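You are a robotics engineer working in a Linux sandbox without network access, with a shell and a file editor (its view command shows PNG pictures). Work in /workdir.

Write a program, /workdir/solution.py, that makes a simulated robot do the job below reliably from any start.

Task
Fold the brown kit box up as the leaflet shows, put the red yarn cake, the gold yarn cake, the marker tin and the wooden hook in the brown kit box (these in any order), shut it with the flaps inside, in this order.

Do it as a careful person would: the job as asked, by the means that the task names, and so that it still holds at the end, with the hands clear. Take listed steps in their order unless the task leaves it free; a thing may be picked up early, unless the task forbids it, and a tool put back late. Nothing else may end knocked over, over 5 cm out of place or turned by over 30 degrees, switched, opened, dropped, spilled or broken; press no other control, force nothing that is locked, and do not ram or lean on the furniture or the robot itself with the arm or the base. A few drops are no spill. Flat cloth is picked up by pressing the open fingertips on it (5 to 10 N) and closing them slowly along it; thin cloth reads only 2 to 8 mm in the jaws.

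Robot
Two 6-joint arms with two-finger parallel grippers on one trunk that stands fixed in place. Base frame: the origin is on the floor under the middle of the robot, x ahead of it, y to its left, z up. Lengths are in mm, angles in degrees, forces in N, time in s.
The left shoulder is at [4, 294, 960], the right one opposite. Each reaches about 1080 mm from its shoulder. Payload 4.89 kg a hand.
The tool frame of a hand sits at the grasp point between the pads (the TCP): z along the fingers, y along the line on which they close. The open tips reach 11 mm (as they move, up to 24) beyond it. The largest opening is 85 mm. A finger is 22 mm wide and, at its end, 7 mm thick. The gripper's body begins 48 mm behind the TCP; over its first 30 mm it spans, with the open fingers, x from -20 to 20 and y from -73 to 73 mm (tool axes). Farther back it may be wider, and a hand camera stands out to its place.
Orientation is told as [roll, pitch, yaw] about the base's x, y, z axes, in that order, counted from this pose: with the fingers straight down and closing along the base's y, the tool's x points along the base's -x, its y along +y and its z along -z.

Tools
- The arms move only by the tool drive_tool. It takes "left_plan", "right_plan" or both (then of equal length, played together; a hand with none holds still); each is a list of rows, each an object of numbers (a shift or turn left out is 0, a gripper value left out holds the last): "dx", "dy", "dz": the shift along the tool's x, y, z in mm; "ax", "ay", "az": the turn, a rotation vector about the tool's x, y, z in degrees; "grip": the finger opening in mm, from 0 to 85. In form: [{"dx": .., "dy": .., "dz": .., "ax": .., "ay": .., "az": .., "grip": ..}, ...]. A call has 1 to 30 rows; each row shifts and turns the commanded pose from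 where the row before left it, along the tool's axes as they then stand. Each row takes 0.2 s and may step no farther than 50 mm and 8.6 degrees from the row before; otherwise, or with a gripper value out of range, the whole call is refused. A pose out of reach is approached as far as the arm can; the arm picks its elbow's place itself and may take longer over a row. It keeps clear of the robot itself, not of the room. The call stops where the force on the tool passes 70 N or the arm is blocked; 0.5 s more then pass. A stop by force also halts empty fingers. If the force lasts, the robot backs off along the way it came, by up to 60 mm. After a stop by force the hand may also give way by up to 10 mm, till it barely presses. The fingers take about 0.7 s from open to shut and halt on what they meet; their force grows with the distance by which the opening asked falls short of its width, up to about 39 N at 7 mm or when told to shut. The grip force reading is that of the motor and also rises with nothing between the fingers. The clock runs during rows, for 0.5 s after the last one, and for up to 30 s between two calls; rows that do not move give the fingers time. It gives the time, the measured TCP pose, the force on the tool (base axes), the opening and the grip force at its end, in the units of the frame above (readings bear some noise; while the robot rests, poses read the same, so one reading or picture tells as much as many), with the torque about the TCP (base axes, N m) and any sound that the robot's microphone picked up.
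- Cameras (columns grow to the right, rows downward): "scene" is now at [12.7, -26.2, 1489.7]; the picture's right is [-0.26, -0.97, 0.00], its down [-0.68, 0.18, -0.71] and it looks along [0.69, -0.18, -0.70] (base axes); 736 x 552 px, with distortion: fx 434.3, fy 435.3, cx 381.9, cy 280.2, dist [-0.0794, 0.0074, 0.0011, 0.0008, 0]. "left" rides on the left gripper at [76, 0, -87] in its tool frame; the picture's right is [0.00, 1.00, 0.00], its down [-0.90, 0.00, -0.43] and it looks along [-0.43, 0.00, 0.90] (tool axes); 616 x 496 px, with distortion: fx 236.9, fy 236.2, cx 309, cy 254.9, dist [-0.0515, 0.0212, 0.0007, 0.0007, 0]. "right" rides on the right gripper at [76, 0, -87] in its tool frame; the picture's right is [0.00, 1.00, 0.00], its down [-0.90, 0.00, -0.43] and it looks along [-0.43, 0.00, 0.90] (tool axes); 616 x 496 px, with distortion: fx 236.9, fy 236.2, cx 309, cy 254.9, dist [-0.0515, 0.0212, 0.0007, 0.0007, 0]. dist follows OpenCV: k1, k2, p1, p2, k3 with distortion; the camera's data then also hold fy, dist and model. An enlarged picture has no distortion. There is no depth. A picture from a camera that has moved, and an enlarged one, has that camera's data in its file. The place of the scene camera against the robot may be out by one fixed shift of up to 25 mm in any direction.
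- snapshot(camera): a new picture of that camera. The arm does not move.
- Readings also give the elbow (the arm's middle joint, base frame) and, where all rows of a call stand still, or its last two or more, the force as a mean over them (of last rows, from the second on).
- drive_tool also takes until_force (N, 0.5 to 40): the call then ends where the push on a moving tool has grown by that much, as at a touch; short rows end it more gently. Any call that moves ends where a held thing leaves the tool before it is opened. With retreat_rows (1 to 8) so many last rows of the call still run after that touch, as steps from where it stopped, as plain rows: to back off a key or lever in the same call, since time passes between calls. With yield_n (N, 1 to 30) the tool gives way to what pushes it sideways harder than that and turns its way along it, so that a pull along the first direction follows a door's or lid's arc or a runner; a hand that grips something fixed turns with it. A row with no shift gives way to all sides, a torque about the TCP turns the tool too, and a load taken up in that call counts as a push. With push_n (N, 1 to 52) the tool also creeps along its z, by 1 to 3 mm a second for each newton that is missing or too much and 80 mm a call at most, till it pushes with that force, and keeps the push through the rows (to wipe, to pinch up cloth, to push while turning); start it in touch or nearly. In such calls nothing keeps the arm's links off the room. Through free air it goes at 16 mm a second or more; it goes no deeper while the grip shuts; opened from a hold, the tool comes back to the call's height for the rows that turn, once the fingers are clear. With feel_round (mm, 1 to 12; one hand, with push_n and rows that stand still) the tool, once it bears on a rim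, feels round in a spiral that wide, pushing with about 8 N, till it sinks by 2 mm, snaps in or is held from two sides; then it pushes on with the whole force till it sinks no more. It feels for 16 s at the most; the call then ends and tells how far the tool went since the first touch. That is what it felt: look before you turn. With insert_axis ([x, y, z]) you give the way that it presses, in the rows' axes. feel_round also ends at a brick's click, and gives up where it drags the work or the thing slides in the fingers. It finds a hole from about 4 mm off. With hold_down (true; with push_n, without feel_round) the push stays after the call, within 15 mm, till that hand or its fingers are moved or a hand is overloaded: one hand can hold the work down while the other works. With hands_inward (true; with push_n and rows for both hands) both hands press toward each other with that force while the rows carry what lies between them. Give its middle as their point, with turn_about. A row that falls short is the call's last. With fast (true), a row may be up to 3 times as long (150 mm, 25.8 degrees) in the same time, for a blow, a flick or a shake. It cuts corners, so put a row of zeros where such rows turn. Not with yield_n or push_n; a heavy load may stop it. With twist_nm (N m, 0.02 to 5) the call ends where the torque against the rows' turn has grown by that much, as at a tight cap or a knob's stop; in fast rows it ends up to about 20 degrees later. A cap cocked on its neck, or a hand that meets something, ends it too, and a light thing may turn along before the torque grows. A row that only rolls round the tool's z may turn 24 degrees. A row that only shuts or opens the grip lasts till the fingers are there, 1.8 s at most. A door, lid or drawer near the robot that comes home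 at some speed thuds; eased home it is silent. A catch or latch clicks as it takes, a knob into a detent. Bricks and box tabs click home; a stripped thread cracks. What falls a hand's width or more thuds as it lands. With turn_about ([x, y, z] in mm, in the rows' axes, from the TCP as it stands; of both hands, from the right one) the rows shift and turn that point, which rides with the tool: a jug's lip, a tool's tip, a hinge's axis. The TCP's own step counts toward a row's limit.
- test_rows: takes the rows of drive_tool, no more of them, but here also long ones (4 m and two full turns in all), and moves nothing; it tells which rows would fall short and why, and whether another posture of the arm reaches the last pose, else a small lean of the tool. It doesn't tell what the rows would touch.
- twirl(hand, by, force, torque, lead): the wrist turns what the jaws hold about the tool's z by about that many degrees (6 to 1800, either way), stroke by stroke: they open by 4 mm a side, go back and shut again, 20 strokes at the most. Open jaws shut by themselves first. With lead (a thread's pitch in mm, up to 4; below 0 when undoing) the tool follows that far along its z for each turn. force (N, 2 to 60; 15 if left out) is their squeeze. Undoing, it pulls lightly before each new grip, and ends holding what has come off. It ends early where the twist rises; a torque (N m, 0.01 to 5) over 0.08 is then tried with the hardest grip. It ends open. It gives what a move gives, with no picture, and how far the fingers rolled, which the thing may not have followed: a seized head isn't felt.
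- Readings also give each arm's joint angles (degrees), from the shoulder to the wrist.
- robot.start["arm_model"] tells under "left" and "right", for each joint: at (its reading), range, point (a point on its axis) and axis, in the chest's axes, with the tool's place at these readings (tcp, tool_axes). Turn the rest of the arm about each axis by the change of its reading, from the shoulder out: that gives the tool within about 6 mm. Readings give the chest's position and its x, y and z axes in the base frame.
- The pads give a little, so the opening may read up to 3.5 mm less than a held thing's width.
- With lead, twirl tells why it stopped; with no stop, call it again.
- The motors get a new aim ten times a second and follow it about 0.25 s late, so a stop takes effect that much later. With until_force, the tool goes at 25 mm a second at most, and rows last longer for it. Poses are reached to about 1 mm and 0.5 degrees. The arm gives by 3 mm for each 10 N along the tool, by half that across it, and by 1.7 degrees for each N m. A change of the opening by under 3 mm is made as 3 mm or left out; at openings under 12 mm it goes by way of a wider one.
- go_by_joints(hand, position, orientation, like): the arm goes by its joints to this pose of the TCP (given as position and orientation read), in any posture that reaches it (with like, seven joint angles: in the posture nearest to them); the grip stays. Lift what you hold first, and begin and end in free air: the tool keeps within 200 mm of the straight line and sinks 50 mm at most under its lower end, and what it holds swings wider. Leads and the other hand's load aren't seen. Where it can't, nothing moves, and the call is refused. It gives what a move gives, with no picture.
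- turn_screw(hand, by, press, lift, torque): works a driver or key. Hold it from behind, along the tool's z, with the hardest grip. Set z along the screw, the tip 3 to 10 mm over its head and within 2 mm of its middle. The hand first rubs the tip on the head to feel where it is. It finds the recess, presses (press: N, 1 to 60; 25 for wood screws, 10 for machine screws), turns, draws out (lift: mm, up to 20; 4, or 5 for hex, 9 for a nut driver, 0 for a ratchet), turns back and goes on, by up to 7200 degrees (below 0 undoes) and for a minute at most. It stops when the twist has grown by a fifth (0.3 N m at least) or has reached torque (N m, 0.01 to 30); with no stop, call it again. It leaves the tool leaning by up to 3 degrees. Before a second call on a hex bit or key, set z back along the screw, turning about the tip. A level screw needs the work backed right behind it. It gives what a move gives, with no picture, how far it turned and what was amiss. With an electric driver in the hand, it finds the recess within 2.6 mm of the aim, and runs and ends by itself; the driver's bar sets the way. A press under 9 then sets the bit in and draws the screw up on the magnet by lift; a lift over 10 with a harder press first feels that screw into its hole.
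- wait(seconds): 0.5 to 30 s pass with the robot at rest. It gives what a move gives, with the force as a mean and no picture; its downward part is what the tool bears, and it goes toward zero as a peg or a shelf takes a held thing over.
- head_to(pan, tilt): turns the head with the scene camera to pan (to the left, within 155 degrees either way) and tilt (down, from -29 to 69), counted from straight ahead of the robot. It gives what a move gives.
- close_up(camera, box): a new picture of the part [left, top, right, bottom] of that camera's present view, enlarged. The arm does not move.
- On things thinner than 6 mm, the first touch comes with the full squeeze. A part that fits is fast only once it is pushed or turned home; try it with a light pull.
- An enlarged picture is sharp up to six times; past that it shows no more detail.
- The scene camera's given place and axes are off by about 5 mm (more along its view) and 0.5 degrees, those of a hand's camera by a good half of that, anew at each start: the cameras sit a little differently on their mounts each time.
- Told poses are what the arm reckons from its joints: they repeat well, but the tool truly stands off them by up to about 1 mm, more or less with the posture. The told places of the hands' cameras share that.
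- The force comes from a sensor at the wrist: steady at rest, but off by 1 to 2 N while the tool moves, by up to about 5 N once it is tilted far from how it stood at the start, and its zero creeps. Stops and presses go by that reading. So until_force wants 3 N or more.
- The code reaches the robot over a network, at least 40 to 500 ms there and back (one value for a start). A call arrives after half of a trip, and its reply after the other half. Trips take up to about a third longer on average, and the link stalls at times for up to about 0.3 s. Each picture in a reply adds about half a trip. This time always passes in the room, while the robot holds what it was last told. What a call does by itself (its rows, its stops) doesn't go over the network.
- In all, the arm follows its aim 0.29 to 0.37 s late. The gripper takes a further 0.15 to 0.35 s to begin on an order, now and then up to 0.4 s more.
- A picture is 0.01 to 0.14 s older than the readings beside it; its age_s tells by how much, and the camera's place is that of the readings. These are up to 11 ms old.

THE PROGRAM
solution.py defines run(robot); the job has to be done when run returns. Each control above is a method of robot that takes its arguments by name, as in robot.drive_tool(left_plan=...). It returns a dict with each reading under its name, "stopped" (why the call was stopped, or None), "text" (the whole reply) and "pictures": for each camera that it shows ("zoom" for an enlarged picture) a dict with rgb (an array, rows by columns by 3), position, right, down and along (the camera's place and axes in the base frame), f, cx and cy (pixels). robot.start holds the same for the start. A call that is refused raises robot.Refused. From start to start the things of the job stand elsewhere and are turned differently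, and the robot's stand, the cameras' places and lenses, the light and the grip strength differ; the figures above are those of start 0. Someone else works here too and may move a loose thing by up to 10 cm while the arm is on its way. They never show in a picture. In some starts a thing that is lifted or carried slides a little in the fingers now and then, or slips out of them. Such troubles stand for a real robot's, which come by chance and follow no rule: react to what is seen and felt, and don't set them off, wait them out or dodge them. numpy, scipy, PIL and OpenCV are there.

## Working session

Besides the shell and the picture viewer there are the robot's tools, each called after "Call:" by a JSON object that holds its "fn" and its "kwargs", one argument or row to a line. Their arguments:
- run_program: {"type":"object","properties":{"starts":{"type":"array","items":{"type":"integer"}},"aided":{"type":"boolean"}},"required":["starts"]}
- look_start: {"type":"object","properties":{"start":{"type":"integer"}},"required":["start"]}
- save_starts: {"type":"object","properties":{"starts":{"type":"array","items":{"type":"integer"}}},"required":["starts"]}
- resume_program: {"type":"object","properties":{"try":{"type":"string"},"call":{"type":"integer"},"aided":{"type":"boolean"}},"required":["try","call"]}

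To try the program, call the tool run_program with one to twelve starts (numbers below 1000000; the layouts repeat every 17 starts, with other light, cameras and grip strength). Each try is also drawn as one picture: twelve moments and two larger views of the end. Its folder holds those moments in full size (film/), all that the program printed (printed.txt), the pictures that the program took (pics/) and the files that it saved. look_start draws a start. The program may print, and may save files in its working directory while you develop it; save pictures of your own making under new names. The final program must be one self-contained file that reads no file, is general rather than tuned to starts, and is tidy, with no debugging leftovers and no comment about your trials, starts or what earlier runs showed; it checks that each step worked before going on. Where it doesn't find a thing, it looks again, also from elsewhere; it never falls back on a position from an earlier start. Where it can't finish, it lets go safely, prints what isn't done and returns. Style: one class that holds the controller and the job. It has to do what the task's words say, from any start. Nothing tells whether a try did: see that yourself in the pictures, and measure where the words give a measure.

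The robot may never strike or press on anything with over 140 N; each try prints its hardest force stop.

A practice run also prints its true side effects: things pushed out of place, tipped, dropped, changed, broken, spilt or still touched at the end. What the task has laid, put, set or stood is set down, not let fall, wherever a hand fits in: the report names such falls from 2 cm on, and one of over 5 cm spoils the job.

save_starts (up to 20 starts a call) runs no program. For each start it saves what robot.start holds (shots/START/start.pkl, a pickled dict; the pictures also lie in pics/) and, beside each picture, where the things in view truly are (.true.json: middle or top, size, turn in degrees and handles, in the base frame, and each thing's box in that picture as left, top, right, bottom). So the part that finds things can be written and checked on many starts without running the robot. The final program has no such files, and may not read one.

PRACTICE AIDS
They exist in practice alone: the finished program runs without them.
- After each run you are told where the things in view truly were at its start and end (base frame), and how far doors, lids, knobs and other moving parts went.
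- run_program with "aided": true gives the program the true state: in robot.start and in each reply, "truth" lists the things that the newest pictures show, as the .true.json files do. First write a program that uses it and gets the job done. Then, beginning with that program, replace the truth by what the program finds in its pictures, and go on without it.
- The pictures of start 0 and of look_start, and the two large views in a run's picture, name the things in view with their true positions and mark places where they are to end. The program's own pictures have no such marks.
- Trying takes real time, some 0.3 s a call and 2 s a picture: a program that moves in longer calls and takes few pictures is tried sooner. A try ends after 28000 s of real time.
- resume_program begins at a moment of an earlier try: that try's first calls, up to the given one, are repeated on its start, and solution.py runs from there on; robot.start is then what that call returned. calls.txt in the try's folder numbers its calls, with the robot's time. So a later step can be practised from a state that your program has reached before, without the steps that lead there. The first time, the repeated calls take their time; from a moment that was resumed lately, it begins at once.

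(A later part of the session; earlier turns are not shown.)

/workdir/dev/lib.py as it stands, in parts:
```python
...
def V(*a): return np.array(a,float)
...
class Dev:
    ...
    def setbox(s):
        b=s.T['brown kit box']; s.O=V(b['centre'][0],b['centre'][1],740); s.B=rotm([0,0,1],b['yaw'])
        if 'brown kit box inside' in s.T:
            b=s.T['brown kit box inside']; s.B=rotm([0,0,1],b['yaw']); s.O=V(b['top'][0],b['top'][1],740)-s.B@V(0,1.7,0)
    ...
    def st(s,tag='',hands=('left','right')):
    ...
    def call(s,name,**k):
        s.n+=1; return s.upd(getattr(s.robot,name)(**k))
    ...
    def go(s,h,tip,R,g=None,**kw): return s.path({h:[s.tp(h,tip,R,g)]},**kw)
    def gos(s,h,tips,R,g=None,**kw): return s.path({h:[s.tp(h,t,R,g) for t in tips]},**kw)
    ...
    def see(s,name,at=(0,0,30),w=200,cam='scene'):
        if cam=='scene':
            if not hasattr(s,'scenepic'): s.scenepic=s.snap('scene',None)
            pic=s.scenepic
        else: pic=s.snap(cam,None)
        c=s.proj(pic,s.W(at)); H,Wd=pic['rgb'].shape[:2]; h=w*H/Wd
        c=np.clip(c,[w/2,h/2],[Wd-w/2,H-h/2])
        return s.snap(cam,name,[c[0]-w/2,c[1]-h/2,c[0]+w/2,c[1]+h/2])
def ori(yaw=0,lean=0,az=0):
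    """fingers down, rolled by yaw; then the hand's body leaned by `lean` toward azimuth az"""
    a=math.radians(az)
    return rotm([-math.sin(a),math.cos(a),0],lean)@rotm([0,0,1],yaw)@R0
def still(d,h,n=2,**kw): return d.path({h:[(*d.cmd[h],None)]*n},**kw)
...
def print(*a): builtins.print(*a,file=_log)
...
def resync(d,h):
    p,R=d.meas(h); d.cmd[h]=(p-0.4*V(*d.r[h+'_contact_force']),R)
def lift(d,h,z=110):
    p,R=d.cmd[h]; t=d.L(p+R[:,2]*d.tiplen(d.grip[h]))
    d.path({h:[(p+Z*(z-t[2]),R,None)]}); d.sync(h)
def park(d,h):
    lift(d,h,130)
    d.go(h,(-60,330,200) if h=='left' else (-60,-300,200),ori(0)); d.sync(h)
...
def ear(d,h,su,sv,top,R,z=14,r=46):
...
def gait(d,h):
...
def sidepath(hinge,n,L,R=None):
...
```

```bash
cd /workdir; ./pr
```

```text
runs/024_start6
[6] 90 t=69 R tip[-109.1 1. 41. ] F[-1.7 -0.4 -0.8] g0 -6 LS=89 RS=69 RB=-1
[7] top t=71 R tip[-81.3 1. 31.4] F[-2.6 1.5 2.1] g0 -6 LS=132 RS=69 RB=-1
[8] rel t=74 R tip[-148. 1. 22.6] F[-0. 0.1 0.3] g0 -6 LS=71 RS=69 RB=-1
[9] 90 t=76 R tip[-109. 0.9 41.1] F[-1.6 -0.9 0.5] g0 -6 LS=89 RS=69 RB=-1
[10] top t=78 R tip[-80.6 1.2 31.1] F[-2.1 0.4 2.9] g0 -6 LS=133 RS=69 RB=-1
[11] rel t=80 R tip[-148.4 0.6 22.5] F[0.2 0.4 0.3] g0 -6 LS=73 RS=69 RB=-1
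[12] 90 t=82 R tip[-109.2 1.3 40.9] F[-0.9 0.5 0.3] g0 -6 LS=89 RS=69 RB=-1
[13] top t=84 R tip[-81.3 1.3 31.4] F[-1.9 1.4 3.1] g0 -6 LS=132 RS=69 RB=-1
[14] wait t=110 R tip[-81.4 0.9 31.2] F[-1.1 0.4 2.9] g0 box[1. 0.1 -0. ] -6 LS=132 RS=69 RB=-1
[15] rel t=113 R tip[-148.3 1.1 22.9] F[-0.3 -0.3 0.2] g0 box[1. 0.1 -0. ] -6 LS=77 RS=69 RB=-1
[16] 90 t=114 R tip[-108.8 0.9 41. ] F[-1.3 -0.1 0.3] g0 box[1. 0.1 -0. ] -6 LS=89 RS=69 RB=-1
[17] top t=116 R tip[-76.3 0.8 26.3] F[-9.7 -2.8 10.2] g0 ERR4 box[1. 0.1 -0. ] -6 LS=142 RS=69 LF=-12 LB=-12 RB=-1
[18] rel t=119 R tip[-148.1 0.5 23.1] F[-0.1 -0.2 0.4] g0 box[1. 0.1 -0. ] -6 LS=80 RS=69 LF=-4 LB=-4 RB=-1
[19] 90 t=121 R tip[-109.5 1. 40.9] F[-1.1 -0.1 0.5] g0 box[1. 0.1 -0. ] -6 LS=88 RS=69 LF=-4 LB=-4 RB=-1
[20] top t=123 R tip[-73.8 1.4 22.7] F[-14.7 -2.5 20.1] g0 ERR10 box[1. 0.1 -0. ] -6 LS=148 RS=69 LF=-28 LB=-28 RB=-1
[21] rel t=126 R tip[-147.9 1.2 23. ] F[-0.2 -0.1 0.2] g0 box[1. 0.1 -0. ] -6 LS=84 RS=69 LF=-23 LB=-23 RB=-1
[22] wait t=147 R tip[-147.9 1.2 23. ] F[0. -0.2 -0.1] g0 box[1. 0.1 -0. ] -6 LS=84 RS=69 LF=-23 LB=-23 RB=-1
```

```bash
cd /workdir; cat >> dev/lib.py <<'E'
def pushside(d,h,su,tops,w=0):
    R=ori(0); at=sidepath((su*96.5,0),(su,0),51.5)
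    d.go(h,at(30)*V(1,1,0)+Z*95,R,0); d.go(h,at(30),R)
    for top in tops:
        up=[45,60,75,90]+([] if top<100 else list(np.linspace(100,top,5)))
        if top<100: up[-1]=top
        d.gos(h,[at(p) for p in up],R); d.st('top',[h])
        if w: d.call('wait',seconds=w)
        d.gos(h,[at(p) for p in up[-2::-1]],R); d.st('rel',[h])
    d.go(h,at(40)*V(1,1,0)+Z*95,R)
def roll(d,h,G=40):
    R=ori(0); L=107.7
    d.go(h,(0,-150,110),d.B.T@d.cmd[h][1]); d.st('back',[h])
    def at(phi):
        a=math.radians(phi); return V(0,-76.5-L*math.cos(a)-1.5-13-G/2,1.5+L*math.sin(a)-13)
    d.go(h,(0,-210,110),R); d.go(h,at(35),R)
    d.gos(h,[at(p) for p in (45,60,70,80,90)],R); d.st('fw90',[h])
    for a in (10,20,35,50,65,80,90):
        r=44; t=math.radians(a)
        c=V(0,-76.5+r*math.sin(t)-1.5*math.cos(t),52.5+r*math.cos(t)+1.5*math.sin(t))
        d.go(h,c+V(0,-6.5-G/2,0),R); d.st(f'roll{a}',[h])
E
cat > dev/e7.py <<'E'
def run(robot):
    d=Dev(robot)
    d.see('s',(0,-30,30),170); d.setbox()
    h='right'; lift(d,h,100)
    pushside(d,h,1,(146,146),3); pushside(d,h,-1,(146,146),3)
    ear(d,h,-1,-1,130,ori(0)); ear(d,h,1,-1,130,ori(0))
    pushside(d,h,1,(95,)); pushside(d,h,-1,(95,))
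    d.setbox(); gait(d,h); roll(d,h)
    d.see('b',(0,-30,30),170)
E
./mk e7.py
```

```text
(no output)
```

Call:
{"fn": "resume_program", "kwargs": {
  "try": "015_start6",
  "call": 30,
  "aided": true
}}

```text
start 6: the program ran to its end; ended at 193 s after 70 calls; force stops 0; side effects: kit box is still touched; kit box inner is still touched; picture: runs/025_start6/film.png
truly, at the start (base frame, mm): brown kit box middle [768.0, -53.0, 741.0], turned -4.0 degrees; yarn cake middle [612.0, -308.0, 756.0], turned -72.0 degrees; brown kit box inside top [768.0, -51.0, 743.0], turned -4.0 degrees; yarn cake middle [903.0, -375.0, 756.0], turned 109.0 degrees; marker tin middle [777.0, -304.0, 749.0], turned -22.0 degrees; wooden hook middle [745.0, -465.0, 748.0], turned 100.0 degrees; brown kit box left back ear middle [653.0, 56.0, 741.0], turned to 0.0 degrees (shut 90.0, open 0.0); brown kit box left side middle [646.0, -45.0, 741.0], turned to 0.0 degrees (shut 90.0, open 0.0); brown kit box left lid wing middle [669.0, 156.0, 741.0], turned to 0.0 degrees (shut 90.0, open 0.0); brown kit box back wall middle [774.0, 49.0, 741.0], turned to -0.0 degrees (shut 90.0, open 0.0); brown kit box left front ear middle [639.0, -147.0, 741.0], turned to -0.0 degrees (shut 90.0, open 0.0); brown kit box lid middle [780.0, 146.0, 741.0], turned to 0.0 degrees (shut 90.0, open 0.0); brown kit box inner wall middle [758.0, -212.0, 741.0], turned to -0.0 degrees (shut 90.0, open 0.0); brown kit box lid flap middle [786.0, 238.0, 741.0], turned to 0.0 degrees (shut 90.0, open 0.0); brown kit box front wall middle [761.0, -155.0, 741.0], turned to -0.0 degrees (shut 90.0, open 0.0); crown band middle [686.0, -745.0, 774.0], turned -90.0 degrees
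truly, at the end (base frame, mm): brown kit box middle [689.0, 46.0, 741.0], turned -6.0 degrees; yarn cake middle [612.0, -308.0, 756.0], turned -72.0 degrees; brown kit box inside top [689.0, 48.0, 743.0], turned -6.0 degrees; yarn cake middle [903.0, -375.0, 756.0], turned 109.0 degrees; marker tin middle [777.0, -304.0, 749.0], turned -22.0 degrees; wooden hook middle [745.0, -465.0, 748.0], turned 100.0 degrees; brown kit box inner wall middle [685.0, 5.0, 801.0], turned to 18.7 degrees (shut 90.0, open 0.0); brown kit box wall top middle [682.0, -22.0, 794.0], turned to 52.2 degrees (shut 90.0, open 0.0); brown kit box back wall middle [700.0, 148.0, 742.0], turned to 0.5 degrees (shut 90.0, open 0.0); brown kit box front wall middle [682.0, -28.0, 767.0], turned to 96.1 degrees (shut 90.0, open 0.0); brown kit box left front ear middle [605.0, -3.0, 772.0], turned to 123.3 degrees (shut 90.0, open 0.0); brown kit box right front ear middle [762.0, -19.0, 772.0], turned to 123.2 degrees (shut 90.0, open 0.0); brown kit box right back ear middle [802.0, 137.0, 766.0], turned to -0.5 degrees (shut 90.0, open 0.0); brown kit box left back ear middle [597.0, 158.0, 766.0], turned to -0.5 degrees (shut 90.0, open 0.0); brown kit box right side middle [791.0, 36.0, 766.0], turned to 76.2 degrees (shut 90.0, open 0.0); brown kit box left side middle [587.0, 56.0, 766.0], turned to 76.1 degrees (shut 90.0, open 0.0)
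truly, parts that move: brown kit box left back ear turns from 90 (shut) to 0 (open) degrees: 0 at the start, -14.9 to 0 on the way, -0.5 at the end; brown kit box left side turns from 90 (shut) to 0 (open) degrees: 0 at the start, 0 to 141.8 on the way, 76.1 at the end; brown kit box left lid wing turns from 90 (shut) to 0 (open) degrees: 0 at the start, 0 to 0.5 on the way, 0.5 at the end; brown kit box back wall turns from 90 (shut) to 0 (open) degrees: -0 at the start, -0 to 0.5 on the way, 0.5 at the end; brown kit box left front ear turns from 90 (shut) to 0 (open) degrees: -0 at the start, -14.9 to 130.3 on the way, 123.3 at the end; brown kit box lid turns from 90 (shut) to 0 (open) degrees: 0 at the start, -0.5 to 0 on the way, -0.5 at the end; brown kit box inner wall turns from 90 (shut) to 0 (open) degrees: -0 at the start, -0 to 18.7 on the way, 18.7 at the end; brown kit box lid flap turns from 90 (shut) to 0 (open) degrees: 0 at the start, 0 to 0 on the way, 0 at the end
```

```bash
cd /workdir; ./pr | sed 's/A\[.*t=/t=/'
```

```text
runs/025_start6
[6] top t=68 R tip[78.7 0.3 28. ] F[9.8 -1.1 4.7] g0 ERR4 -6 LS=68 RS=140 RF=-8 RB=-8
[8] rel t=74 R tip[144.6 0.7 25.4] F[-0.2 0.2 0.2] g0 -6 LS=68 RS=82 RF=-1 RB=-1
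[9] top t=77 R tip[79. 0.6 28.4] F[8.1 1.4 4.9] g0 ERR5 -6 LS=68 RS=139 RF=-8 RB=-8
[11] rel t=83 R tip[144.4 0.4 25.7] F[-0.2 0.1 0.2] g0 -6 LS=68 RS=83
[15] top t=92 R tip[-77.1 0.9 27.3] F[-9.1 -1.2 7.1] g0 -6 LS=140 RS=83 LF=-9 LB=-9
[17] rel t=98 R tip[-144.3 1.1 26.4] F[0.2 0.1 0.4] g0 -6 LS=81 RS=83 LF=-1 LB=-1
[18] top t=101 R tip[-77.2 1.3 27.3] F[-7.8 0.1 7.7] g0 ERR3 -6 LS=140 RS=83 LF=-9 LB=-9
[20] rel t=107 R tip[-144.2 0.9 25.9] F[0.2 -0.3 -0.1] g0 -6 LS=84 RS=83 LF=-1 LB=-1
[24] e90 t=115 R tip[-49.8 -87.3 13.2] F[-0.1 -1.1 0.4] g0 box[1. 0.1 -0. ] -6 LS=92 RS=83 LF=94 LB=-1
[25] etop t=117 R tip[-50. -55.1 13.8] F[0.3 -0.8 0.1] g0 box[1. 0.1 -0. ] -6 LS=86 RS=83 LF=130 LB=-1
[26] erel t=119 R tip[-64.5 -109.9 88.1] F[-0.2 -0.3 -0.4] g0 -6 LS=77 RS=83 LF=67 LB=-1
[29] e90 t=126 R tip[50.8 -87.2 13.3] F[0.1 -0.8 0.3] g0 -6 LS=77 RS=91 LF=67 RF=93 LB=-1
[30] etop t=127 R tip[51.3 -56.2 13.4] F[-0. -0.7 0.2] g0 -6 LS=77 RS=86 LF=67 RF=129 LB=-1
[31] erel t=130 R tip[65.7 -110.6 87.6] F[0. 0.5 0. ] g0 -6 LS=77 RS=79 RF=65 LB=-1
[34] top t=135 R tip[108.5 0.2 40.4] F[9.7 2.1 0. ] g0 ERR4 -6 LS=77 RS=92 LF=67 RF=65 LB=-1
[35] rel t=136 R tip[145. -0.2 25.4] F[-0.3 -0.1 0.3] g0 -6 LS=77 RS=83 LF=67 RF=65 LB=-1
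[39] top t=144 R tip[-107. -0.1 39.5] F[-9.2 -2.1 1.4] g0 -6 LS=92 RS=83 LF=67 RF=65 LB=-1
[40] rel t=146 R tip[-143.6 0.6 25.9] F[-0.1 -0. 0.3] g0 -6 LS=84 RS=83 LF=67 RF=65 LB=-1
[47] push t=157 R tip[-1. -198.2 1.6] F[-0.6 -5. 4.2] g40 -6 LS=84 RS=83 LF=67 RF=65
[48] lift t=160 R tip[-1.5 -196. 19.2] F[0.5 -7.4 0.7] g40 -6 LS=84 RS=83 LF=67 RF=65 FW=6 WT=4 IW=4
[49] roll t=162 R tip[-1.7 -195.7 13.7] F[0.8 -8.4 0.4] g40 -6 LS=84 RS=83 LF=67 RF=65 FW=5 WT=5 IW=4
[50] yaw t=164 R tip[0.6 -196. 12.7] F[1.8 -10.1 1.2] g40 -6 LS=84 RS=83 LF=67 RF=65 FW=4 WT=5 IW=5
[51] lift t=166 R tip[0.6 -193.8 24.9] F[2. -4.1 -1. ] g40 box[-0.1 1. -0. ] -6 LS=84 RS=83 LF=67 RF=65 FW=10 WT=6 IW=6
[52] lift t=167 R tip[-0.1 -190.4 36.4] F[0.8 -2.3 -1.5] g40 box[-0.1 1. -0. ] -6 LS=84 RS=83 LF=67 RF=65 FW=14 WT=8 IW=7
[53] lift t=169 R tip[0.8 -184.8 48.9] F[0.2 -2. -1.4] g40 box[-0.1 1. -0. ] -6 LS=84 RS=83 LF=67 RF=65 FW=20 WT=10 IW=8
[54] lift t=171 R tip[0.7 -177.9 60.8] F[0.5 -2.2 -1. ] g40 box[-0.1 1. -0. ] -6 LS=81 RS=80 LF=68 RF=66 FW=27 WT=10 IW=8
[55] lift t=172 R tip[0.7 -170. 72.8] F[-0.1 -2.1 -0.8] g40 box[-0.1 1. -0. ] -6 LS=78 RS=77 LF=69 RF=68 FW=33 WT=9 IW=8
[56] fw60 t=174 R tip[1.1 -147. 91.2] F[0.3 -4.5 2.8] g40 box[-0.1 1. -0. ] -6 LS=74 RS=73 LF=73 RF=72 FW=47 WT=12 IW=11
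[57] fw75 t=175 R tip[0.8 -120. 101.1] F[1.5 -2.6 1.5] g40 box[-0.1 1. -0. ] -6 LS=73 RS=71 LF=80 RF=80 FW=64 WT=11 IW=10
[58] fw88 t=177 R tip[0.2 -95.5 103.8] F[0.1 -1.9 -0.8] g40 box[-0.1 1. -0. ] -6 LS=73 RS=71 LF=86 RF=86 FW=81 WT=8 IW=7
[59] back t=178 R tip[-0.1 -149.9 110.5] F[0.8 -0.2 0.1] g40 box[-0.1 1. -0. ] -6 LS=73 RS=71 RF=65 FW=38 WT=1 IW=1
[62] fw90 t=185 R tip[-0.6 -111.8 95.7] F[0.1 -1.8 0.1] g40 box[-0.1 1. -0. ] -6 LS=71 RS=70 LF=88 RF=88 FW=85 WT=6 IW=5
[63] roll10 t=186 R tip[-0.6 -97.5 96.5] F[1.1 -1.2 0.6] g40 box[-0.1 1. -0. ] -6 LS=71 RS=70 LF=93 RF=94 FW=92 WT=7 IW=6
[64] roll20 t=187 R tip[-0.5 -90.3 95. ] F[-1.3 -2.1 0.7] g40 box[-0.1 1. -0. ] -6 LS=71 RS=70 LF=98 RF=98 FW=93 WT=10 IW=8
[65] roll35 t=188 R tip[-0.5 -79.1 91. ] F[1. -2.2 3.2] g40 box[-0.1 1. -0. ] -6 LS=71 RS=70 LF=109 RF=108 FW=96 WT=13 IW=12
[66] roll50 t=190 R tip[-0.5 -69.9 83.9] F[-0.7 -1.5 4. ] g40 box[-0.1 1. -0. ] -6 LS=71 RS=70 LF=110 RF=109 FW=96 WT=25 IW=14
[67] roll65 t=191 R tip[-0.3 -63.3 76.2] F[-0.6 -0.3 6.3] g40 ERR4 box[-0.1 1. -0. ] -6 LS=71 RS=71 LF=113 RF=113 FW=97 WT=37 IW=14
[68] roll80 t=192 R tip[-0.4 -58.4 67.2] F[-1. 0.8 10.2] g41 ERR6 box[-0.1 1. -0. ] -6 LS=74 RS=74 LF=121 RF=120 FW=96 WT=50 IW=15
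[69] roll90 t=193 R tip[-0.4 -55.8 63.3] F[-3.9 4. 15.7] g42 ERR9 box[-0.1 1. -0. ] -6 LS=76 RS=76 LF=123 RF=123 FW=96 WT=51 IW=19
```

```bash
cd /workdir; cat >> dev/lib.py <<'E'
def ear(d,h,su,sv,top,R,z=12,r=46,w=2):
    hinge=V(su*96.5,sv*73.3,0); out=V(su,0,0); along=V(0,sv,0)
    def at(phi):
        a=math.radians(phi); e=along*math.cos(a)-out*math.sin(a); nrm=out*math.cos(a)+along*math.sin(a)
        corners=[R[:,0]*i*11+R[:,1]*j*6.5 for i in(-1,1) for j in(-1,1)]+[R[:,0]*i*7.5+R[:,1]*j*13 for i in(-1,1) for j in(-1,1)]
        return hinge+e*r+nrm*(1.5+max(c@nrm for c in corners))+Z*z
    d.go(h,at(-20)+Z*75,R,0); d.go(h,at(-20),R)
    d.gos(h,[at(p) for p in np.linspace(-10,top,14)],R); d.st('etop',[h])
    if w: d.call('wait',seconds=w)
    d.gos(h,[at(p) for p in np.linspace(top-15,70,7)]+[at(70)+Z*75],R); d.st('erel',[h])
E
cat > dev/e7.py <<'E'
def run(robot):
    d=Dev(robot)
    d.see('s',(0,-30,30),170); d.setbox()
    h='right'
    ear(d,h,-1,-1,165,ori(0)); ear(d,h,1,-1,165,ori(0))
    pushside(d,h,1,(93,)); pushside(d,h,-1,(93,))
    d.setbox(); gait(d,h); roll(d,h)
    d.see('b',(0,-30,30),170)
E
./mk e7.py; sed -n 49,53p runs/025_start6/calls.txt
```

```text
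49 104.9 s wait
50 107.4 s drive_tool
51 108.9 s drive_tool
52 110.6 s drive_tool
53 112.1 s drive_tool
```

Call:
{"fn": "resume_program", "kwargs": {
  "try": "025_start6",
  "call": 51,
  "aided": true
}}

```text
start 6: the program ran to its end; ended at 202 s after 51 calls; force stops 0; side effects: kit box is still touched; kit box inner is still touched; picture: runs/026_start6/film.png
truly, at the start (base frame, mm): brown kit box middle [768.0, -53.0, 741.0], turned -4.0 degrees; yarn cake middle [612.0, -308.0, 756.0], turned -72.0 degrees; brown kit box inside top [768.0, -51.0, 743.0], turned -4.0 degrees; yarn cake middle [903.0, -375.0, 756.0], turned 109.0 degrees; marker tin middle [777.0, -304.0, 749.0], turned -22.0 degrees; wooden hook middle [745.0, -465.0, 748.0], turned 100.0 degrees; brown kit box left back ear middle [653.0, 56.0, 741.0], turned to 0.0 degrees (shut 90.0, open 0.0); brown kit box left side middle [646.0, -45.0, 741.0], turned to 0.0 degrees (shut 90.0, open 0.0); brown kit box left lid wing middle [669.0, 156.0, 741.0], turned to 0.0 degrees (shut 90.0, open 0.0); brown kit box back wall middle [774.0, 49.0, 741.0], turned to -0.0 degrees (shut 90.0, open 0.0); brown kit box left front ear middle [639.0, -147.0, 741.0], turned to -0.0 degrees (shut 90.0, open 0.0); brown kit box lid middle [780.0, 146.0, 741.0], turned to 0.0 degrees (shut 90.0, open 0.0); brown kit box inner wall middle [758.0, -212.0, 741.0], turned to -0.0 degrees (shut 90.0, open 0.0); brown kit box lid flap middle [786.0, 238.0, 741.0], turned to 0.0 degrees (shut 90.0, open 0.0); brown kit box front wall middle [761.0, -155.0, 741.0], turned to -0.0 degrees (shut 90.0, open 0.0); crown band middle [686.0, -745.0, 774.0], turned -90.0 degrees
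truly, at the end (base frame, mm): brown kit box middle [689.0, 46.0, 741.0], turned -6.0 degrees; yarn cake middle [612.0, -308.0, 756.0], turned -72.0 degrees; brown kit box inside top [689.0, 48.0, 743.0], turned -6.0 degrees; yarn cake middle [903.0, -375.0, 756.0], turned 109.0 degrees; marker tin middle [777.0, -304.0, 749.0], turned -22.0 degrees; wooden hook middle [745.0, -465.0, 748.0], turned 100.0 degrees; brown kit box inner wall middle [685.0, 2.0, 797.0], turned to 22.0 degrees (shut 90.0, open 0.0); brown kit box wall top middle [682.0, -26.0, 794.0], turned to 62.1 degrees (shut 90.0, open 0.0); brown kit box back wall middle [699.0, 148.0, 742.0], turned to 0.5 degrees (shut 90.0, open 0.0); brown kit box front wall middle [682.0, -29.0, 767.0], turned to 91.6 degrees (shut 90.0, open 0.0); brown kit box left front ear middle [612.0, -12.0, 770.0], turned to 104.6 degrees (shut 90.0, open 0.0); brown kit box right front ear middle [753.0, -27.0, 770.0], turned to 104.4 degrees (shut 90.0, open 0.0); brown kit box right back ear middle [798.0, 138.0, 767.0], turned to -0.4 degrees (shut 90.0, open 0.0); brown kit box left back ear middle [600.0, 157.0, 767.0], turned to -0.5 degrees (shut 90.0, open 0.0); brown kit box right side middle [788.0, 36.0, 767.0], turned to 83.9 degrees (shut 90.0, open 0.0); brown kit box left side middle [590.0, 56.0, 767.0], turned to 83.9 degrees (shut 90.0, open 0.0)
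truly, parts that move: brown kit box left back ear turns from 90 (shut) to 0 (open) degrees: 0 at the start, -14.9 to 0 on the way, -0.5 at the end; brown kit box left side turns from 90 (shut) to 0 (open) degrees: 0 at the start, 0 to 141.8 on the way, 83.9 at the end; brown kit box left lid wing turns from 90 (shut) to 0 (open) degrees: 0 at the start, 0 to 0.5 on the way, 0.5 at the end; brown kit box back wall turns from 90 (shut) to 0 (open) degrees: -0 at the start, -0 to 0.6 on the way, 0.5 at the end; brown kit box left front ear turns from 90 (shut) to 0 (open) degrees: -0 at the start, -14.9 to 162.8 on the way, 104.6 at the end; brown kit box lid turns from 90 (shut) to 0 (open) degrees: 0 at the start, -0.6 to 0 on the way, -0.6 at the end; brown kit box inner wall turns from 90 (shut) to 0 (open) degrees: -0 at the start, -0 to 22 on the way, 22 at the end; brown kit box lid flap turns from 90 (shut) to 0 (open) degrees: 0 at the start, 0 to 0 on the way, 0 at the end
```

```bash
cd /workdir; ./pr | sed 's/A\[.*t=/t=/'
```

```text
runs/026_start6
[5] etop t=118 R tip[-70.2 -32.7 12.5] F[-0.2 0.3 0. ] g0 box[1. 0.1 -0. ] -6 LS=79 RS=83 LF=163 LB=-1 WT=1
[7] erel t=124 R tip[-58.3 -104. 87.3] F[-0.3 0.2 0.2] g0 box[1. 0.1 -0. ] -6 LS=79 RS=83 LF=93 LB=-1 WT=1
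[10] etop t=132 R tip[71.7 -32.3 12.4] F[-0.2 -0.7 0.3] g0 -6 LS=79 RS=80 LF=93 RF=162 LB=-1 WT=1 LID=-1
[12] erel t=138 R tip[59.2 -104.7 87.2] F[-0.3 -0. 0.1] g0 -6 LS=79 RS=80 RF=92 LB=-1 WT=1 LID=-1
[15] top t=143 R tip[109.2 -0.1 41.6] F[7.9 0.9 0. ] g0 -6 LS=79 RS=92 LF=93 RF=92 LB=-1 LID=-1
[16] rel t=144 R tip[144.9 0. 26.3] F[0.2 0.4 0.3] g0 -6 LS=79 RS=84 LF=93 RF=92 LB=-1 LID=-1
[20] top t=152 R tip[-106. -0.7 40.5] F[-2. 0.5 0.2] g0 -6 LS=93 RS=84 LF=93 RF=92 LID=-1
[21] rel t=154 R tip[-144. -0.7 25.9] F[-0.4 -0.1 0.3] g0 -6 LS=84 RS=84 LF=93 RF=92 LID=-1
[28] push t=165 R tip[-0.5 -198.2 1.7] F[-0.7 -5.9 5. ] g40 -6 LS=84 RS=83 LF=93 BW=1 LID=-1
[29] lift t=168 R tip[-0.7 -195.7 19.7] F[0.7 -9.2 -0.1] g40 -6 LS=84 RS=83 LF=93 FW=5 WT=5 IW=4 LID=-1
[30] roll t=170 R tip[-1.7 -195.3 13.7] F[0.5 -8.7 0.3] g40 -6 LS=84 RS=83 RF=92 FW=5 WT=5 IW=5 LID=-1
[31] yaw t=172 R tip[1.5 -196.1 13.5] F[1.6 -10.6 0.4] g40 box[-0.1 1. -0. ] -6 LS=84 RS=83 RF=92 FW=4 WT=5 IW=5 LID=-1
[32] lift t=174 R tip[1.3 -193.8 25. ] F[1.3 -5.2 -0.5] g40 box[-0.1 1. -0. ] -6 LS=84 RS=83 RF=92 FW=10 WT=6 IW=5 LID=-1
[33] lift t=175 R tip[1. -190. 35.8] F[2.7 -2.6 -1.3] g40 box[-0.1 1. -0. ] -6 LS=84 RS=83 RF=92 FW=14 WT=8 IW=7 LID=-1
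[34] lift t=177 R tip[0.9 -184. 48.6] F[0.3 -2.9 -1. ] g40 box[-0.1 1. -0. ] -6 LS=84 RS=83 LF=93 RF=92 FW=20 WT=10 IW=8
[35] lift t=179 R tip[1.4 -177.5 60.5] F[0.4 -2.1 -1.3] g40 box[-0.1 1. -0. ] -6 LS=84 RS=83 LF=93 RF=92 FW=27 WT=9 IW=8
[36] lift t=180 R tip[0.9 -169.7 72.9] F[-0.6 -2.4 -0.5] g40 box[-0.1 1. -0. ] -6 LS=84 RS=83 LF=93 RF=92 FW=34 WT=9 IW=8
[37] fw60 t=182 R tip[2. -146.9 90.9] F[0.8 -4.6 3.7] g40 box[-0.1 1. -0. ] -6 LS=84 RS=83 LF=93 RF=92 FW=48 WT=11 IW=10
[38] fw75 t=184 R tip[1.6 -119.8 100.6] F[1.3 -1.9 1.2] g40 box[-0.1 1. -0. ] -6 LS=84 RS=83 LF=93 RF=92 FW=66 WT=10 IW=9
[39] fw88 t=185 R tip[0.7 -95.8 103.3] F[0.7 -1.6 -0.8] g40 box[-0.1 1. -0. ] -6 LS=84 RS=83 LF=93 RF=92 FW=81 WT=8 IW=7
[40] back t=186 R tip[-0.4 -150.2 109.8] F[0.8 0.1 -0.1] g40 box[-0.1 1. -0. ] -6 LS=84 RS=83 RF=92 FW=38 WT=1 IW=1 LID=-1
[43] fw90 t=193 R tip[0.5 -111.7 96. ] F[-0. -1.6 0.7] g40 box[-0.1 1. -0. ] -6 LS=84 RS=83 LF=93 RF=92 FW=86 WT=5 IW=4
[44] roll10 t=194 R tip[-0.3 -97.5 95.4] F[-0.6 -2.1 -0.6] g40 box[-0.1 1. -0. ] -6 LS=84 RS=83 LF=93 RF=93 FW=91 WT=8 IW=7
[45] roll20 t=196 R tip[0.3 -90.4 93.9] F[0.1 -2.5 0.4] g40 box[-0.1 1. -0. ] -6 LS=84 RS=83 LF=99 RF=98 FW=91 WT=12 IW=10
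[46] roll35 t=197 R tip[0.1 -79.5 91.1] F[-0.8 -2.1 2.5] g40 box[-0.1 1. -0. ] -6 LS=84 RS=83 LF=107 RF=105 FW=92 WT=16 IW=13
[47] roll50 t=198 R tip[0.4 -70.8 83.5] F[0.6 -1.2 4.1] g41 box[-0.1 1. -0. ] -6 LS=83 RS=83 LF=107 RF=105 FW=92 WT=28 IW=14
[48] roll65 t=199 R tip[0.2 -63. 74.3] F[-0.3 -0.2 4.7] g41 box[-0.1 1. -0. ] -6 LS=83 RS=83 LF=106 RF=106 FW=92 WT=43 IW=14
[49] roll80 t=200 R tip[0.4 -59.7 63.8] F[0. -0.4 4.1] g41 box[-0.1 1. -0. ] -6 LS=83 RS=83 LF=105 RF=104 FW=92 WT=62 IW=13
[50] roll90 t=201 R tip[0.6 -57.4 58.6] F[-0.2 1.2 8.8] g42 ERR5 box[-0.1 1. -0. ] -6 LS=84 RS=84 LF=105 RF=104 FW=92 WT=62 IW=21
```

```bash
cd /workdir; cat > dev/e7.py <<'E'
def run(robot):
    d=Dev(robot)
    d.see('s',(0,-50,30),120); d.setbox()
    h='right'; R=ori(0); d.grip[h]=40; resync(d,h)
    for z in (48,42,35,28,22):
        d.go(h,(0,-59,z),R); d.st(f'down{z}',[h])
    d.see('a',(0,-50,30),120)
    for G in (32,24,18,13,9):
        d.go(h,(0,-78.5+G/2,22),R,G); still(d,h,1); d.st(f'pinch{G}',[h]); print(d.r['text'][-300:] if 'click' in d.r['text'] else '',d.r['right_gripper_force'])
    d.see('b',(0,-50,30),120)
E
./mk e7.py
```

```text
(no output)
```

Call:
{"fn": "resume_program", "kwargs": {
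  "try": "026_start6",
  "call": 101,
  "aided": true
}}

```text
start 6: the program ran to its end; ended at 226 s after 19 calls; force stops 0; side effects: kit box is still touched; kit box front is still touched; kit box inner is still touched; picture: runs/027_start6/film.png
truly, at the start (base frame, mm): brown kit box middle [768.0, -53.0, 741.0], turned -4.0 degrees; yarn cake middle [612.0, -308.0, 756.0], turned -72.0 degrees; brown kit box inside top [768.0, -51.0, 743.0], turned -4.0 degrees; yarn cake middle [903.0, -375.0, 756.0], turned 109.0 degrees; marker tin middle [777.0, -304.0, 749.0], turned -22.0 degrees; wooden hook middle [745.0, -465.0, 748.0], turned 100.0 degrees; brown kit box left back ear middle [653.0, 56.0, 741.0], turned to 0.0 degrees (shut 90.0, open 0.0); brown kit box left side middle [646.0, -45.0, 741.0], turned to 0.0 degrees (shut 90.0, open 0.0); brown kit box left lid wing middle [669.0, 156.0, 741.0], turned to 0.0 degrees (shut 90.0, open 0.0); brown kit box back wall middle [774.0, 49.0, 741.0], turned to -0.0 degrees (shut 90.0, open 0.0); brown kit box left front ear middle [639.0, -147.0, 741.0], turned to -0.0 degrees (shut 90.0, open 0.0); brown kit box lid middle [780.0, 146.0, 741.0], turned to 0.0 degrees (shut 90.0, open 0.0); brown kit box inner wall middle [758.0, -212.0, 741.0], turned to -0.0 degrees (shut 90.0, open 0.0); brown kit box lid flap middle [786.0, 238.0, 741.0], turned to 0.0 degrees (shut 90.0, open 0.0); brown kit box front wall middle [761.0, -155.0, 741.0], turned to -0.0 degrees (shut 90.0, open 0.0); crown band middle [686.0, -745.0, 774.0], turned -90.0 degrees
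truly, at the end (base frame, mm): brown kit box middle [689.0, 46.0, 741.0], turned -6.0 degrees; yarn cake middle [612.0, -308.0, 756.0], turned -72.0 degrees; brown kit box inside top [689.0, 47.0, 743.0], turned -6.0 degrees; yarn cake middle [903.0, -375.0, 756.0], turned 109.0 degrees; marker tin middle [777.0, -304.0, 749.0], turned -22.0 degrees; wooden hook middle [745.0, -465.0, 748.0], turned 100.0 degrees; brown kit box wall top middle [682.0, -28.0, 793.0], turned to 89.6 degrees (shut 90.0, open 0.0); brown kit box inner wall middle [683.0, -17.0, 769.0], turned to 73.0 degrees (shut 90.0, open 0.0); brown kit box front wall middle [681.0, -31.0, 767.0], turned to 88.8 degrees (shut 90.0, open 0.0); brown kit box back wall middle [699.0, 148.0, 742.0], turned to 0.6 degrees (shut 90.0, open 0.0); brown kit box left front ear middle [615.0, -21.0, 767.0], turned to 89.6 degrees (shut 90.0, open 0.0); brown kit box right front ear middle [748.0, -34.0, 767.0], turned to 89.6 degrees (shut 90.0, open 0.0); brown kit box right back ear middle [795.0, 137.0, 767.0], turned to -0.4 degrees (shut 90.0, open 0.0); brown kit box left back ear middle [603.0, 157.0, 767.0], turned to -0.5 degrees (shut 90.0, open 0.0); brown kit box right side middle [785.0, 36.0, 767.0], turned to 90.7 degrees (shut 90.0, open 0.0); brown kit box left side middle [593.0, 55.0, 767.0], turned to 90.7 degrees (shut 90.0, open 0.0)
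truly, parts that move: brown kit box left back ear turns from 90 (shut) to 0 (open) degrees: 0 at the start, -0.6 to 0 on the way, -0.5 at the end; brown kit box left side turns from 90 (shut) to 0 (open) degrees: 0 at the start, 0 to 93.1 on the way, 90.7 at the end; brown kit box left lid wing turns from 90 (shut) to 0 (open) degrees: 0 at the start, 0 to 0.5 on the way, 0.5 at the end; brown kit box back wall turns from 90 (shut) to 0 (open) degrees: -0 at the start, -0 to 0.6 on the way, 0.6 at the end; brown kit box left front ear turns from 90 (shut) to 0 (open) degrees: -0 at the start, -0.6 to 162.8 on the way, 89.6 at the end; brown kit box lid turns from 90 (shut) to 0 (open) degrees: 0 at the start, -0.6 to 0 on the way, -0.6 at the end; brown kit box inner wall turns from 90 (shut) to 0 (open) degrees: -0 at the start, -0 to 73 on the way, 73 at the end; brown kit box lid flap turns from 90 (shut) to 0 (open) degrees: 0 at the start, 0 to 0 on the way, 0 at the end
```

```bash
cd /workdir; ./pr | sed 's/A\[.*t=/t=/'
```

```text
runs/027_start6
[3] down48 t=203 R tip[0.3 -58.9 52.7] F[-0.6 2.5 9.9] g42 ERR4 -6 LS=87 RS=87 LF=104 RF=104 FW=91 WT=70 IW=24
[4] down42 t=204 R tip[0.4 -60.2 43.1] F[0.9 0.8 5.1] g41 -6 LS=90 RS=90 LF=98 RF=98 FW=91 WT=85 IW=24
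[5] down35 t=205 R tip[0.5 -59.9 36.4] F[0. -0.1 4.3] g42 -6 LS=91 RS=91 LF=94 RF=94 FW=91 WT=97 IW=22
[6] down28 t=206 R tip[0.3 -59.9 30.9] F[-0.1 0.7 7.8] g43 -6 LS=91 RS=91 LF=93 RF=93 FW=91 WT=99 IW=29
[7] down22 t=208 R tip[0.4 -60.4 25. ] F[2.2 0.1 6. ] g43 -6 LS=91 RS=91 LF=93 RF=93 FW=91 WT=99 IW=40
[10] pinch32 t=213 R tip[0.2 -63.7 22.3] F[-1.9 1.3 1.7] g32 -6 LS=91 RS=91 LF=92 RF=92 FW=90 WT=98 IW=45
 1.9
[12] pinch24 t=216 R tip[0.2 -66.7 23.2] F[0.9 -0.5 2.3] g26 -6 LS=91 RS=91 LF=91 RF=90 FW=90 WT=97 IW=52
 4.0
[14] pinch18 t=219 R tip[-0.1 -69.6 22.6] F[-2. 0.5 0.8] g21 -6 LS=91 RS=91 LF=90 RF=90 FW=89 WT=97 IW=62
 8.0
[16] pinch13 t=222 R tip[0.1 -70.4 22.8] F[-0.5 5.4 -0.3] g20 -6 LS=91 RS=91 LF=90 RF=90 FW=89 WT=94 IW=67 BW=1
 15.5
[18] pinch9 t=225 R tip[0. -71.3 22.8] F[-0. 7.8 -0.1] g19 box[0.1 -1. -0. ] -6 LS=91 RS=91 LF=90 RF=90 FW=89 WT=90 IW=73 BW=1
 25.5
```

View /workdir/runs/027_start6/b.png

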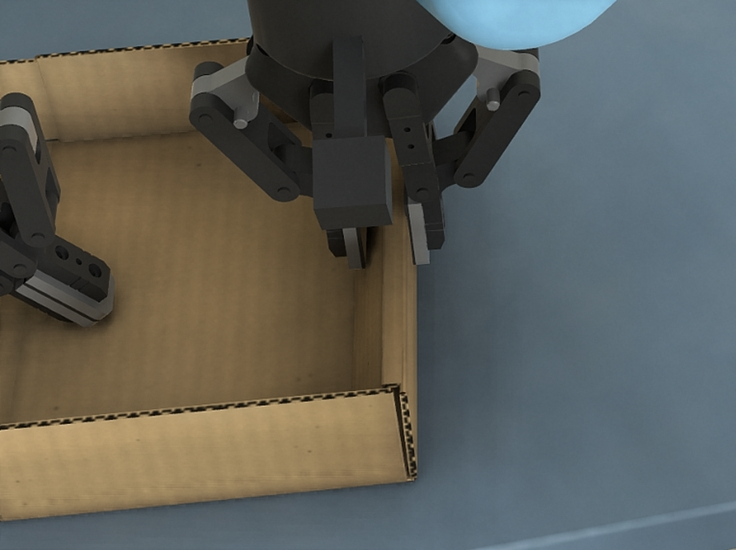

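```bash
cd /workdir; cat >> dev/lib.py <<'E'
def heard(d):
    t=d.r.get('text','')
    i=[t.find(w) for w in ('click','sound','thud','heard') if w in t]
    if i: print('   HEARD',t[max(0,min(i)-60):min(i)+120].replace('\n',' | '))
E
cat > dev/e7.py <<'E'
def run(robot):
    d=Dev(robot)
    d.see('s',(0,-50,30),120); d.setbox()
    h='right'; R=ori(0); d.grip[h]=9; resync(d,h)
    d.go(h,(0,-70,22),R,0); heard(d); still(d,h,2); heard(d); d.st('shut',[h]); print(d.r['right_gripper_force'])
    d.go(h,(0,-66,22),R,28); still(d,h,2); d.st('open',[h])
    d.go(h,(0,-66,9),R); d.st('low',[h])
    for G,v in ((18,-69),(12,-70),(0,-72),(0,-73)):
        d.go(h,(0,v,9),R,G); heard(d); still(d,h,2); heard(d); d.st(f'pinch{G}',[h]); print(d.r['right_gripper_force'])
    print(d.r['text']); print(list(d.r))
    d.go(h,(0,-72,9),R,30); still(d,h,2); d.st('open',[h]); lift(d,h,100); d.st('up',[h])
    park(d,h); d.see('b',(0,-50,30),120)
E
./mk e7.py
```

```text
(no output)
```

Call:
{"fn": "resume_program", "kwargs": {
  "try": "027_start6",
  "call": 119,
  "aided": true
}}

```text
start 6: the program ran to its end; ended at 254 s after 21 calls; force stops 0; side effects: kit box is still touched; picture: runs/028_start6/film.png
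truly, at the start (base frame, mm): brown kit box middle [768.0, -53.0, 741.0], turned -4.0 degrees; yarn cake middle [612.0, -308.0, 756.0], turned -72.0 degrees; brown kit box inside top [768.0, -51.0, 743.0], turned -4.0 degrees; yarn cake middle [903.0, -375.0, 756.0], turned 109.0 degrees; marker tin middle [777.0, -304.0, 749.0], turned -22.0 degrees; wooden hook middle [745.0, -465.0, 748.0], turned 100.0 degrees; brown kit box left back ear middle [653.0, 56.0, 741.0], turned to 0.0 degrees (shut 90.0, open 0.0); brown kit box left side middle [646.0, -45.0, 741.0], turned to 0.0 degrees (shut 90.0, open 0.0); brown kit box left lid wing middle [669.0, 156.0, 741.0], turned to 0.0 degrees (shut 90.0, open 0.0); brown kit box back wall middle [774.0, 49.0, 741.0], turned to -0.0 degrees (shut 90.0, open 0.0); brown kit box left front ear middle [639.0, -147.0, 741.0], turned to -0.0 degrees (shut 90.0, open 0.0); brown kit box lid middle [780.0, 146.0, 741.0], turned to 0.0 degrees (shut 90.0, open 0.0); brown kit box inner wall middle [758.0, -212.0, 741.0], turned to -0.0 degrees (shut 90.0, open 0.0); brown kit box lid flap middle [786.0, 238.0, 741.0], turned to 0.0 degrees (shut 90.0, open 0.0); brown kit box front wall middle [761.0, -155.0, 741.0], turned to -0.0 degrees (shut 90.0, open 0.0); crown band middle [686.0, -745.0, 774.0], turned -90.0 degrees
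truly, at the end (base frame, mm): brown kit box middle [689.0, 46.0, 741.0], turned -6.0 degrees; yarn cake middle [612.0, -308.0, 756.0], turned -72.0 degrees; brown kit box inside top [689.0, 48.0, 743.0], turned -6.0 degrees; yarn cake middle [903.0, -375.0, 756.0], turned 109.0 degrees; marker tin middle [777.0, -304.0, 749.0], turned -22.0 degrees; wooden hook middle [745.0, -465.0, 748.0], turned 100.0 degrees; brown kit box back wall middle [699.0, 148.0, 742.0], turned to 0.5 degrees (shut 90.0, open 0.0); brown kit box right back ear middle [796.0, 137.0, 767.0], turned to -0.4 degrees (shut 90.0, open 0.0); brown kit box left back ear middle [602.0, 157.0, 767.0], turned to -0.5 degrees (shut 90.0, open 0.0); brown kit box right side middle [786.0, 36.0, 767.0], turned to 88.6 degrees (shut 90.0, open 0.0); brown kit box left side middle [593.0, 56.0, 767.0], turned to 88.6 degrees (shut 90.0, open 0.0); brown kit box inner wall middle [682.0, -23.0, 769.0], turned to 102.0 degrees (shut 90.0, open 0.0); brown kit box wall top middle [682.0, -27.0, 793.0], turned to 77.0 degrees (shut 90.0, open 0.0); brown kit box front wall middle [682.0, -30.0, 767.0], turned to 89.6 degrees (shut 90.0, open 0.0); brown kit box lid middle [709.0, 244.0, 742.0], turned to -0.6 degrees (shut 90.0, open 0.0); brown kit box right front ear middle [749.0, -34.0, 768.0], turned to 89.6 degrees (shut 90.0, open 0.0)
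truly, parts that move: brown kit box left back ear turns from 90 (shut) to 0 (open) degrees: 0 at the start, -0.5 to 0 on the way, -0.5 at the end; brown kit box left side turns from 90 (shut) to 0 (open) degrees: 0 at the start, 0 to 91.2 on the way, 88.6 at the end; brown kit box left lid wing turns from 90 (shut) to 0 (open) degrees: 0 at the start, 0 to 0 on the way, 0 at the end; brown kit box back wall turns from 90 (shut) to 0 (open) degrees: -0 at the start, -0 to 0.6 on the way, 0.5 at the end; brown kit box left front ear turns from 90 (shut) to 0 (open) degrees: -0 at the start, -0 to 104.6 on the way, 89.6 at the end; brown kit box lid turns from 90 (shut) to 0 (open) degrees: 0 at the start, -0.6 to 0 on the way, -0.6 at the end; brown kit box inner wall turns from 90 (shut) to 0 (open) degrees: -0 at the start, -0 to 109.9 on the way, 102 at the end; brown kit box lid flap turns from 90 (shut) to 0 (open) degrees: 0 at the start, 0 to 0 on the way, 0 at the end
```

```bash
cd /workdir; ./pr 400| sed 's/A\[.*t=/t=/'
```

```text
runs/028_start6
[4] shut t=229 R tip[0. -70.1 23.2] F[-1.2 -0.5 2.5] g19 -6 LS=89 RS=89 LF=90 RF=90 FW=89 WT=87 IW=76 BW=1
24.9
[6] open t=232 R tip[-0.2 -66.4 21.8] F[-0.1 -0.2 1. ] g29 -6 LS=89 RS=89 LF=90 RF=90 FW=88 WT=85 IW=65 BW=1
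[7] low t=234 R tip[0. -66.5 8.6] F[0.9 -0.2 2.2] g27 -6 LS=89 RS=89 LF=90 RF=90 FW=89 WT=91 IW=69 BW=1
[9] pinch18 t=236 R tip[0. -69. 8.1] F[-1.1 2.5 0.1] g22 -6 LS=89 RS=89 LF=90 RF=90 FW=90 WT=81 IW=85 BW=1
9.6
[11] pinch12 t=240 R tip[-0.1 -71. 8.1] F[-1.1 -2.8 -0.4] g16 -6 LS=88 RS=88 LF=91 RF=91 FW=90 WT=72 IW=100 BW=1
12.4
[13] pinch0 t=243 R tip[0.3 -74.2 8.5] F[-1.1 -6.2 1.6] g10 box[-0.1 1. -0. ] -6 LS=88 RS=88 LF=90 RF=90 FW=90 WT=71 IW=110
24.4
[15] pinch0 t=245 R tip[0.2 -74.2 8.4] F[-0.1 -3. 2.1] g10 box[-0.1 1. -0. ] -6 LS=88 RS=88 LF=90 RF=90 FW=90 WT=71 IW=109
25.0
t: 245.0
left_position: [695.1, 106.3, 763.2]
left_orientation: [-40.5, -0.5, -5.0]
left_contact_force: [-0.9, -0.5, 36.2]
left_mean force: [-0.5, -0.74, 35.93]
left_still pressing with: 35
left_torque: [-0.2, 0.05, 0.08]
left_grip_width: 0.0
left_gripper_force: 21.2
left_joint angles: [2.0, 46.1, 0.0, 94.9, 138.9, 49.5, -4.0]
left_elbow: [366.2, 402.1, 1255.2]
right_position: [681.3, -28.2, 772.2]
right_orientation: [-0.8, -0.1, -5.8]
right_contact_force: [-0.4, -3.0, 2.1]
right_mean force: [-0.42, -2.88, 0.79]
right_torque: [0.13, 0.53, 0.15]
right_grip_width: 9.6
right_gripper_force: 25.0
right_joint angles: [22.0, 47.1, 0.0, 79.8, 126.5, 90.8, 27.8]
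right_elbow: [345.8, -297.0, 1248.9]
right joints allow a turn about the tool's z of: [140.0, -200.0]
chest position: [-0.7, -0.0, 960.0]
chest axes: [[1.0, 0.0, 0.0009], [0.0, 1.0, 0.0002], [-0.0009, -0.0002, 1.0]]
head pan, tilt: [-12.4, 39.5]
['stopped', 'text', 't', 'left_position', 'left_orientation', 'left_contact_force', 'left_mean force', 'left_still pressing with', 'left_torque', 'left_grip_width', 'left_gripper_force', 'left_joint angles', 'left_elbow', 'right_position', 'right_orientation', 'right_contact_force', 'right_mean force', 'right_torque', 'right_grip_width', 'right_gripper_force', 'right_joint angles', 'right_elbow', 
[17] open t=248 R tip[-0.3 -72.1 8.2] F[-0.3 0.1 -0.1] g30 box[-0.1 1. -0. ] -6 LS=88 RS=88 LF=90 RF=90 FW=90 WT=76 IW=103
[18] up t=250 R tip[-0.1 -71.1 99.6] F[-0.3 0.7 -0.4] g30 box[-0.1 1. -0. ] -6 LS=89 RS=89 LF=90 RF=90 FW=90 WT=76 IW=102
```

View /workdir/runs/028_start6/b.png

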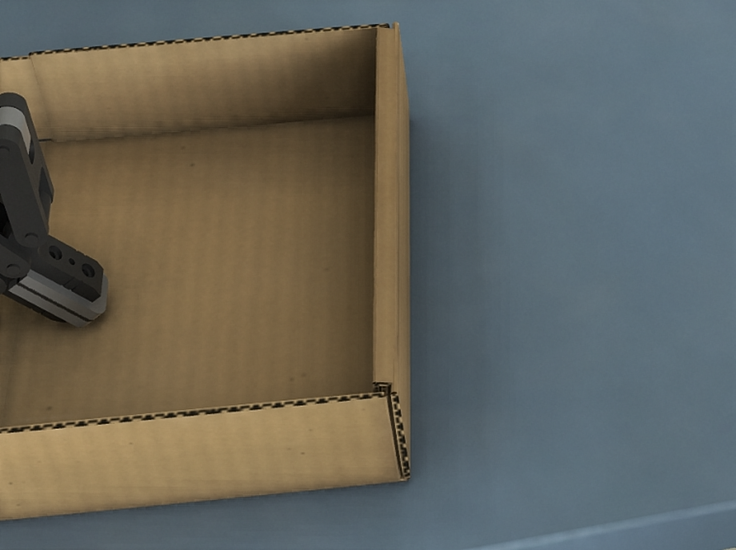

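```bash
cd /workdir; cat > dev/e7.py <<'E'
def run(robot):
    d=Dev(robot)
    d.see('s',(0,-50,30),120); d.setbox()
    h='right'; R=ori(90); d.grip[h]=30
    d.go(h,(0,-20,110),ori(90),30); d.st('look',[h]); p=d.see('a',(0,-72,10),200,'right')
    d.go(h,(0,-20,110),ori(-90),30); d.st('look',[h]); p=d.see('a2',(0,-72,10),300,'right')
    d.go(h,(0,-73,90),ori(0),0); d.go(h,(0,-73,60),ori(0))
    for N in (5,10,20,30):
        still(d,h,4,push_n=N); heard(d); d.st(f'press{N}',[h])
    lift(d,h,110); d.st('up',[h])
    d.go(h,(0,-20,110),ori(-90),30); d.st('look',[h]); p=d.see('b',(0,-72,10),300,'right')
E
./mk e7.py
```

```text
(no output)
```

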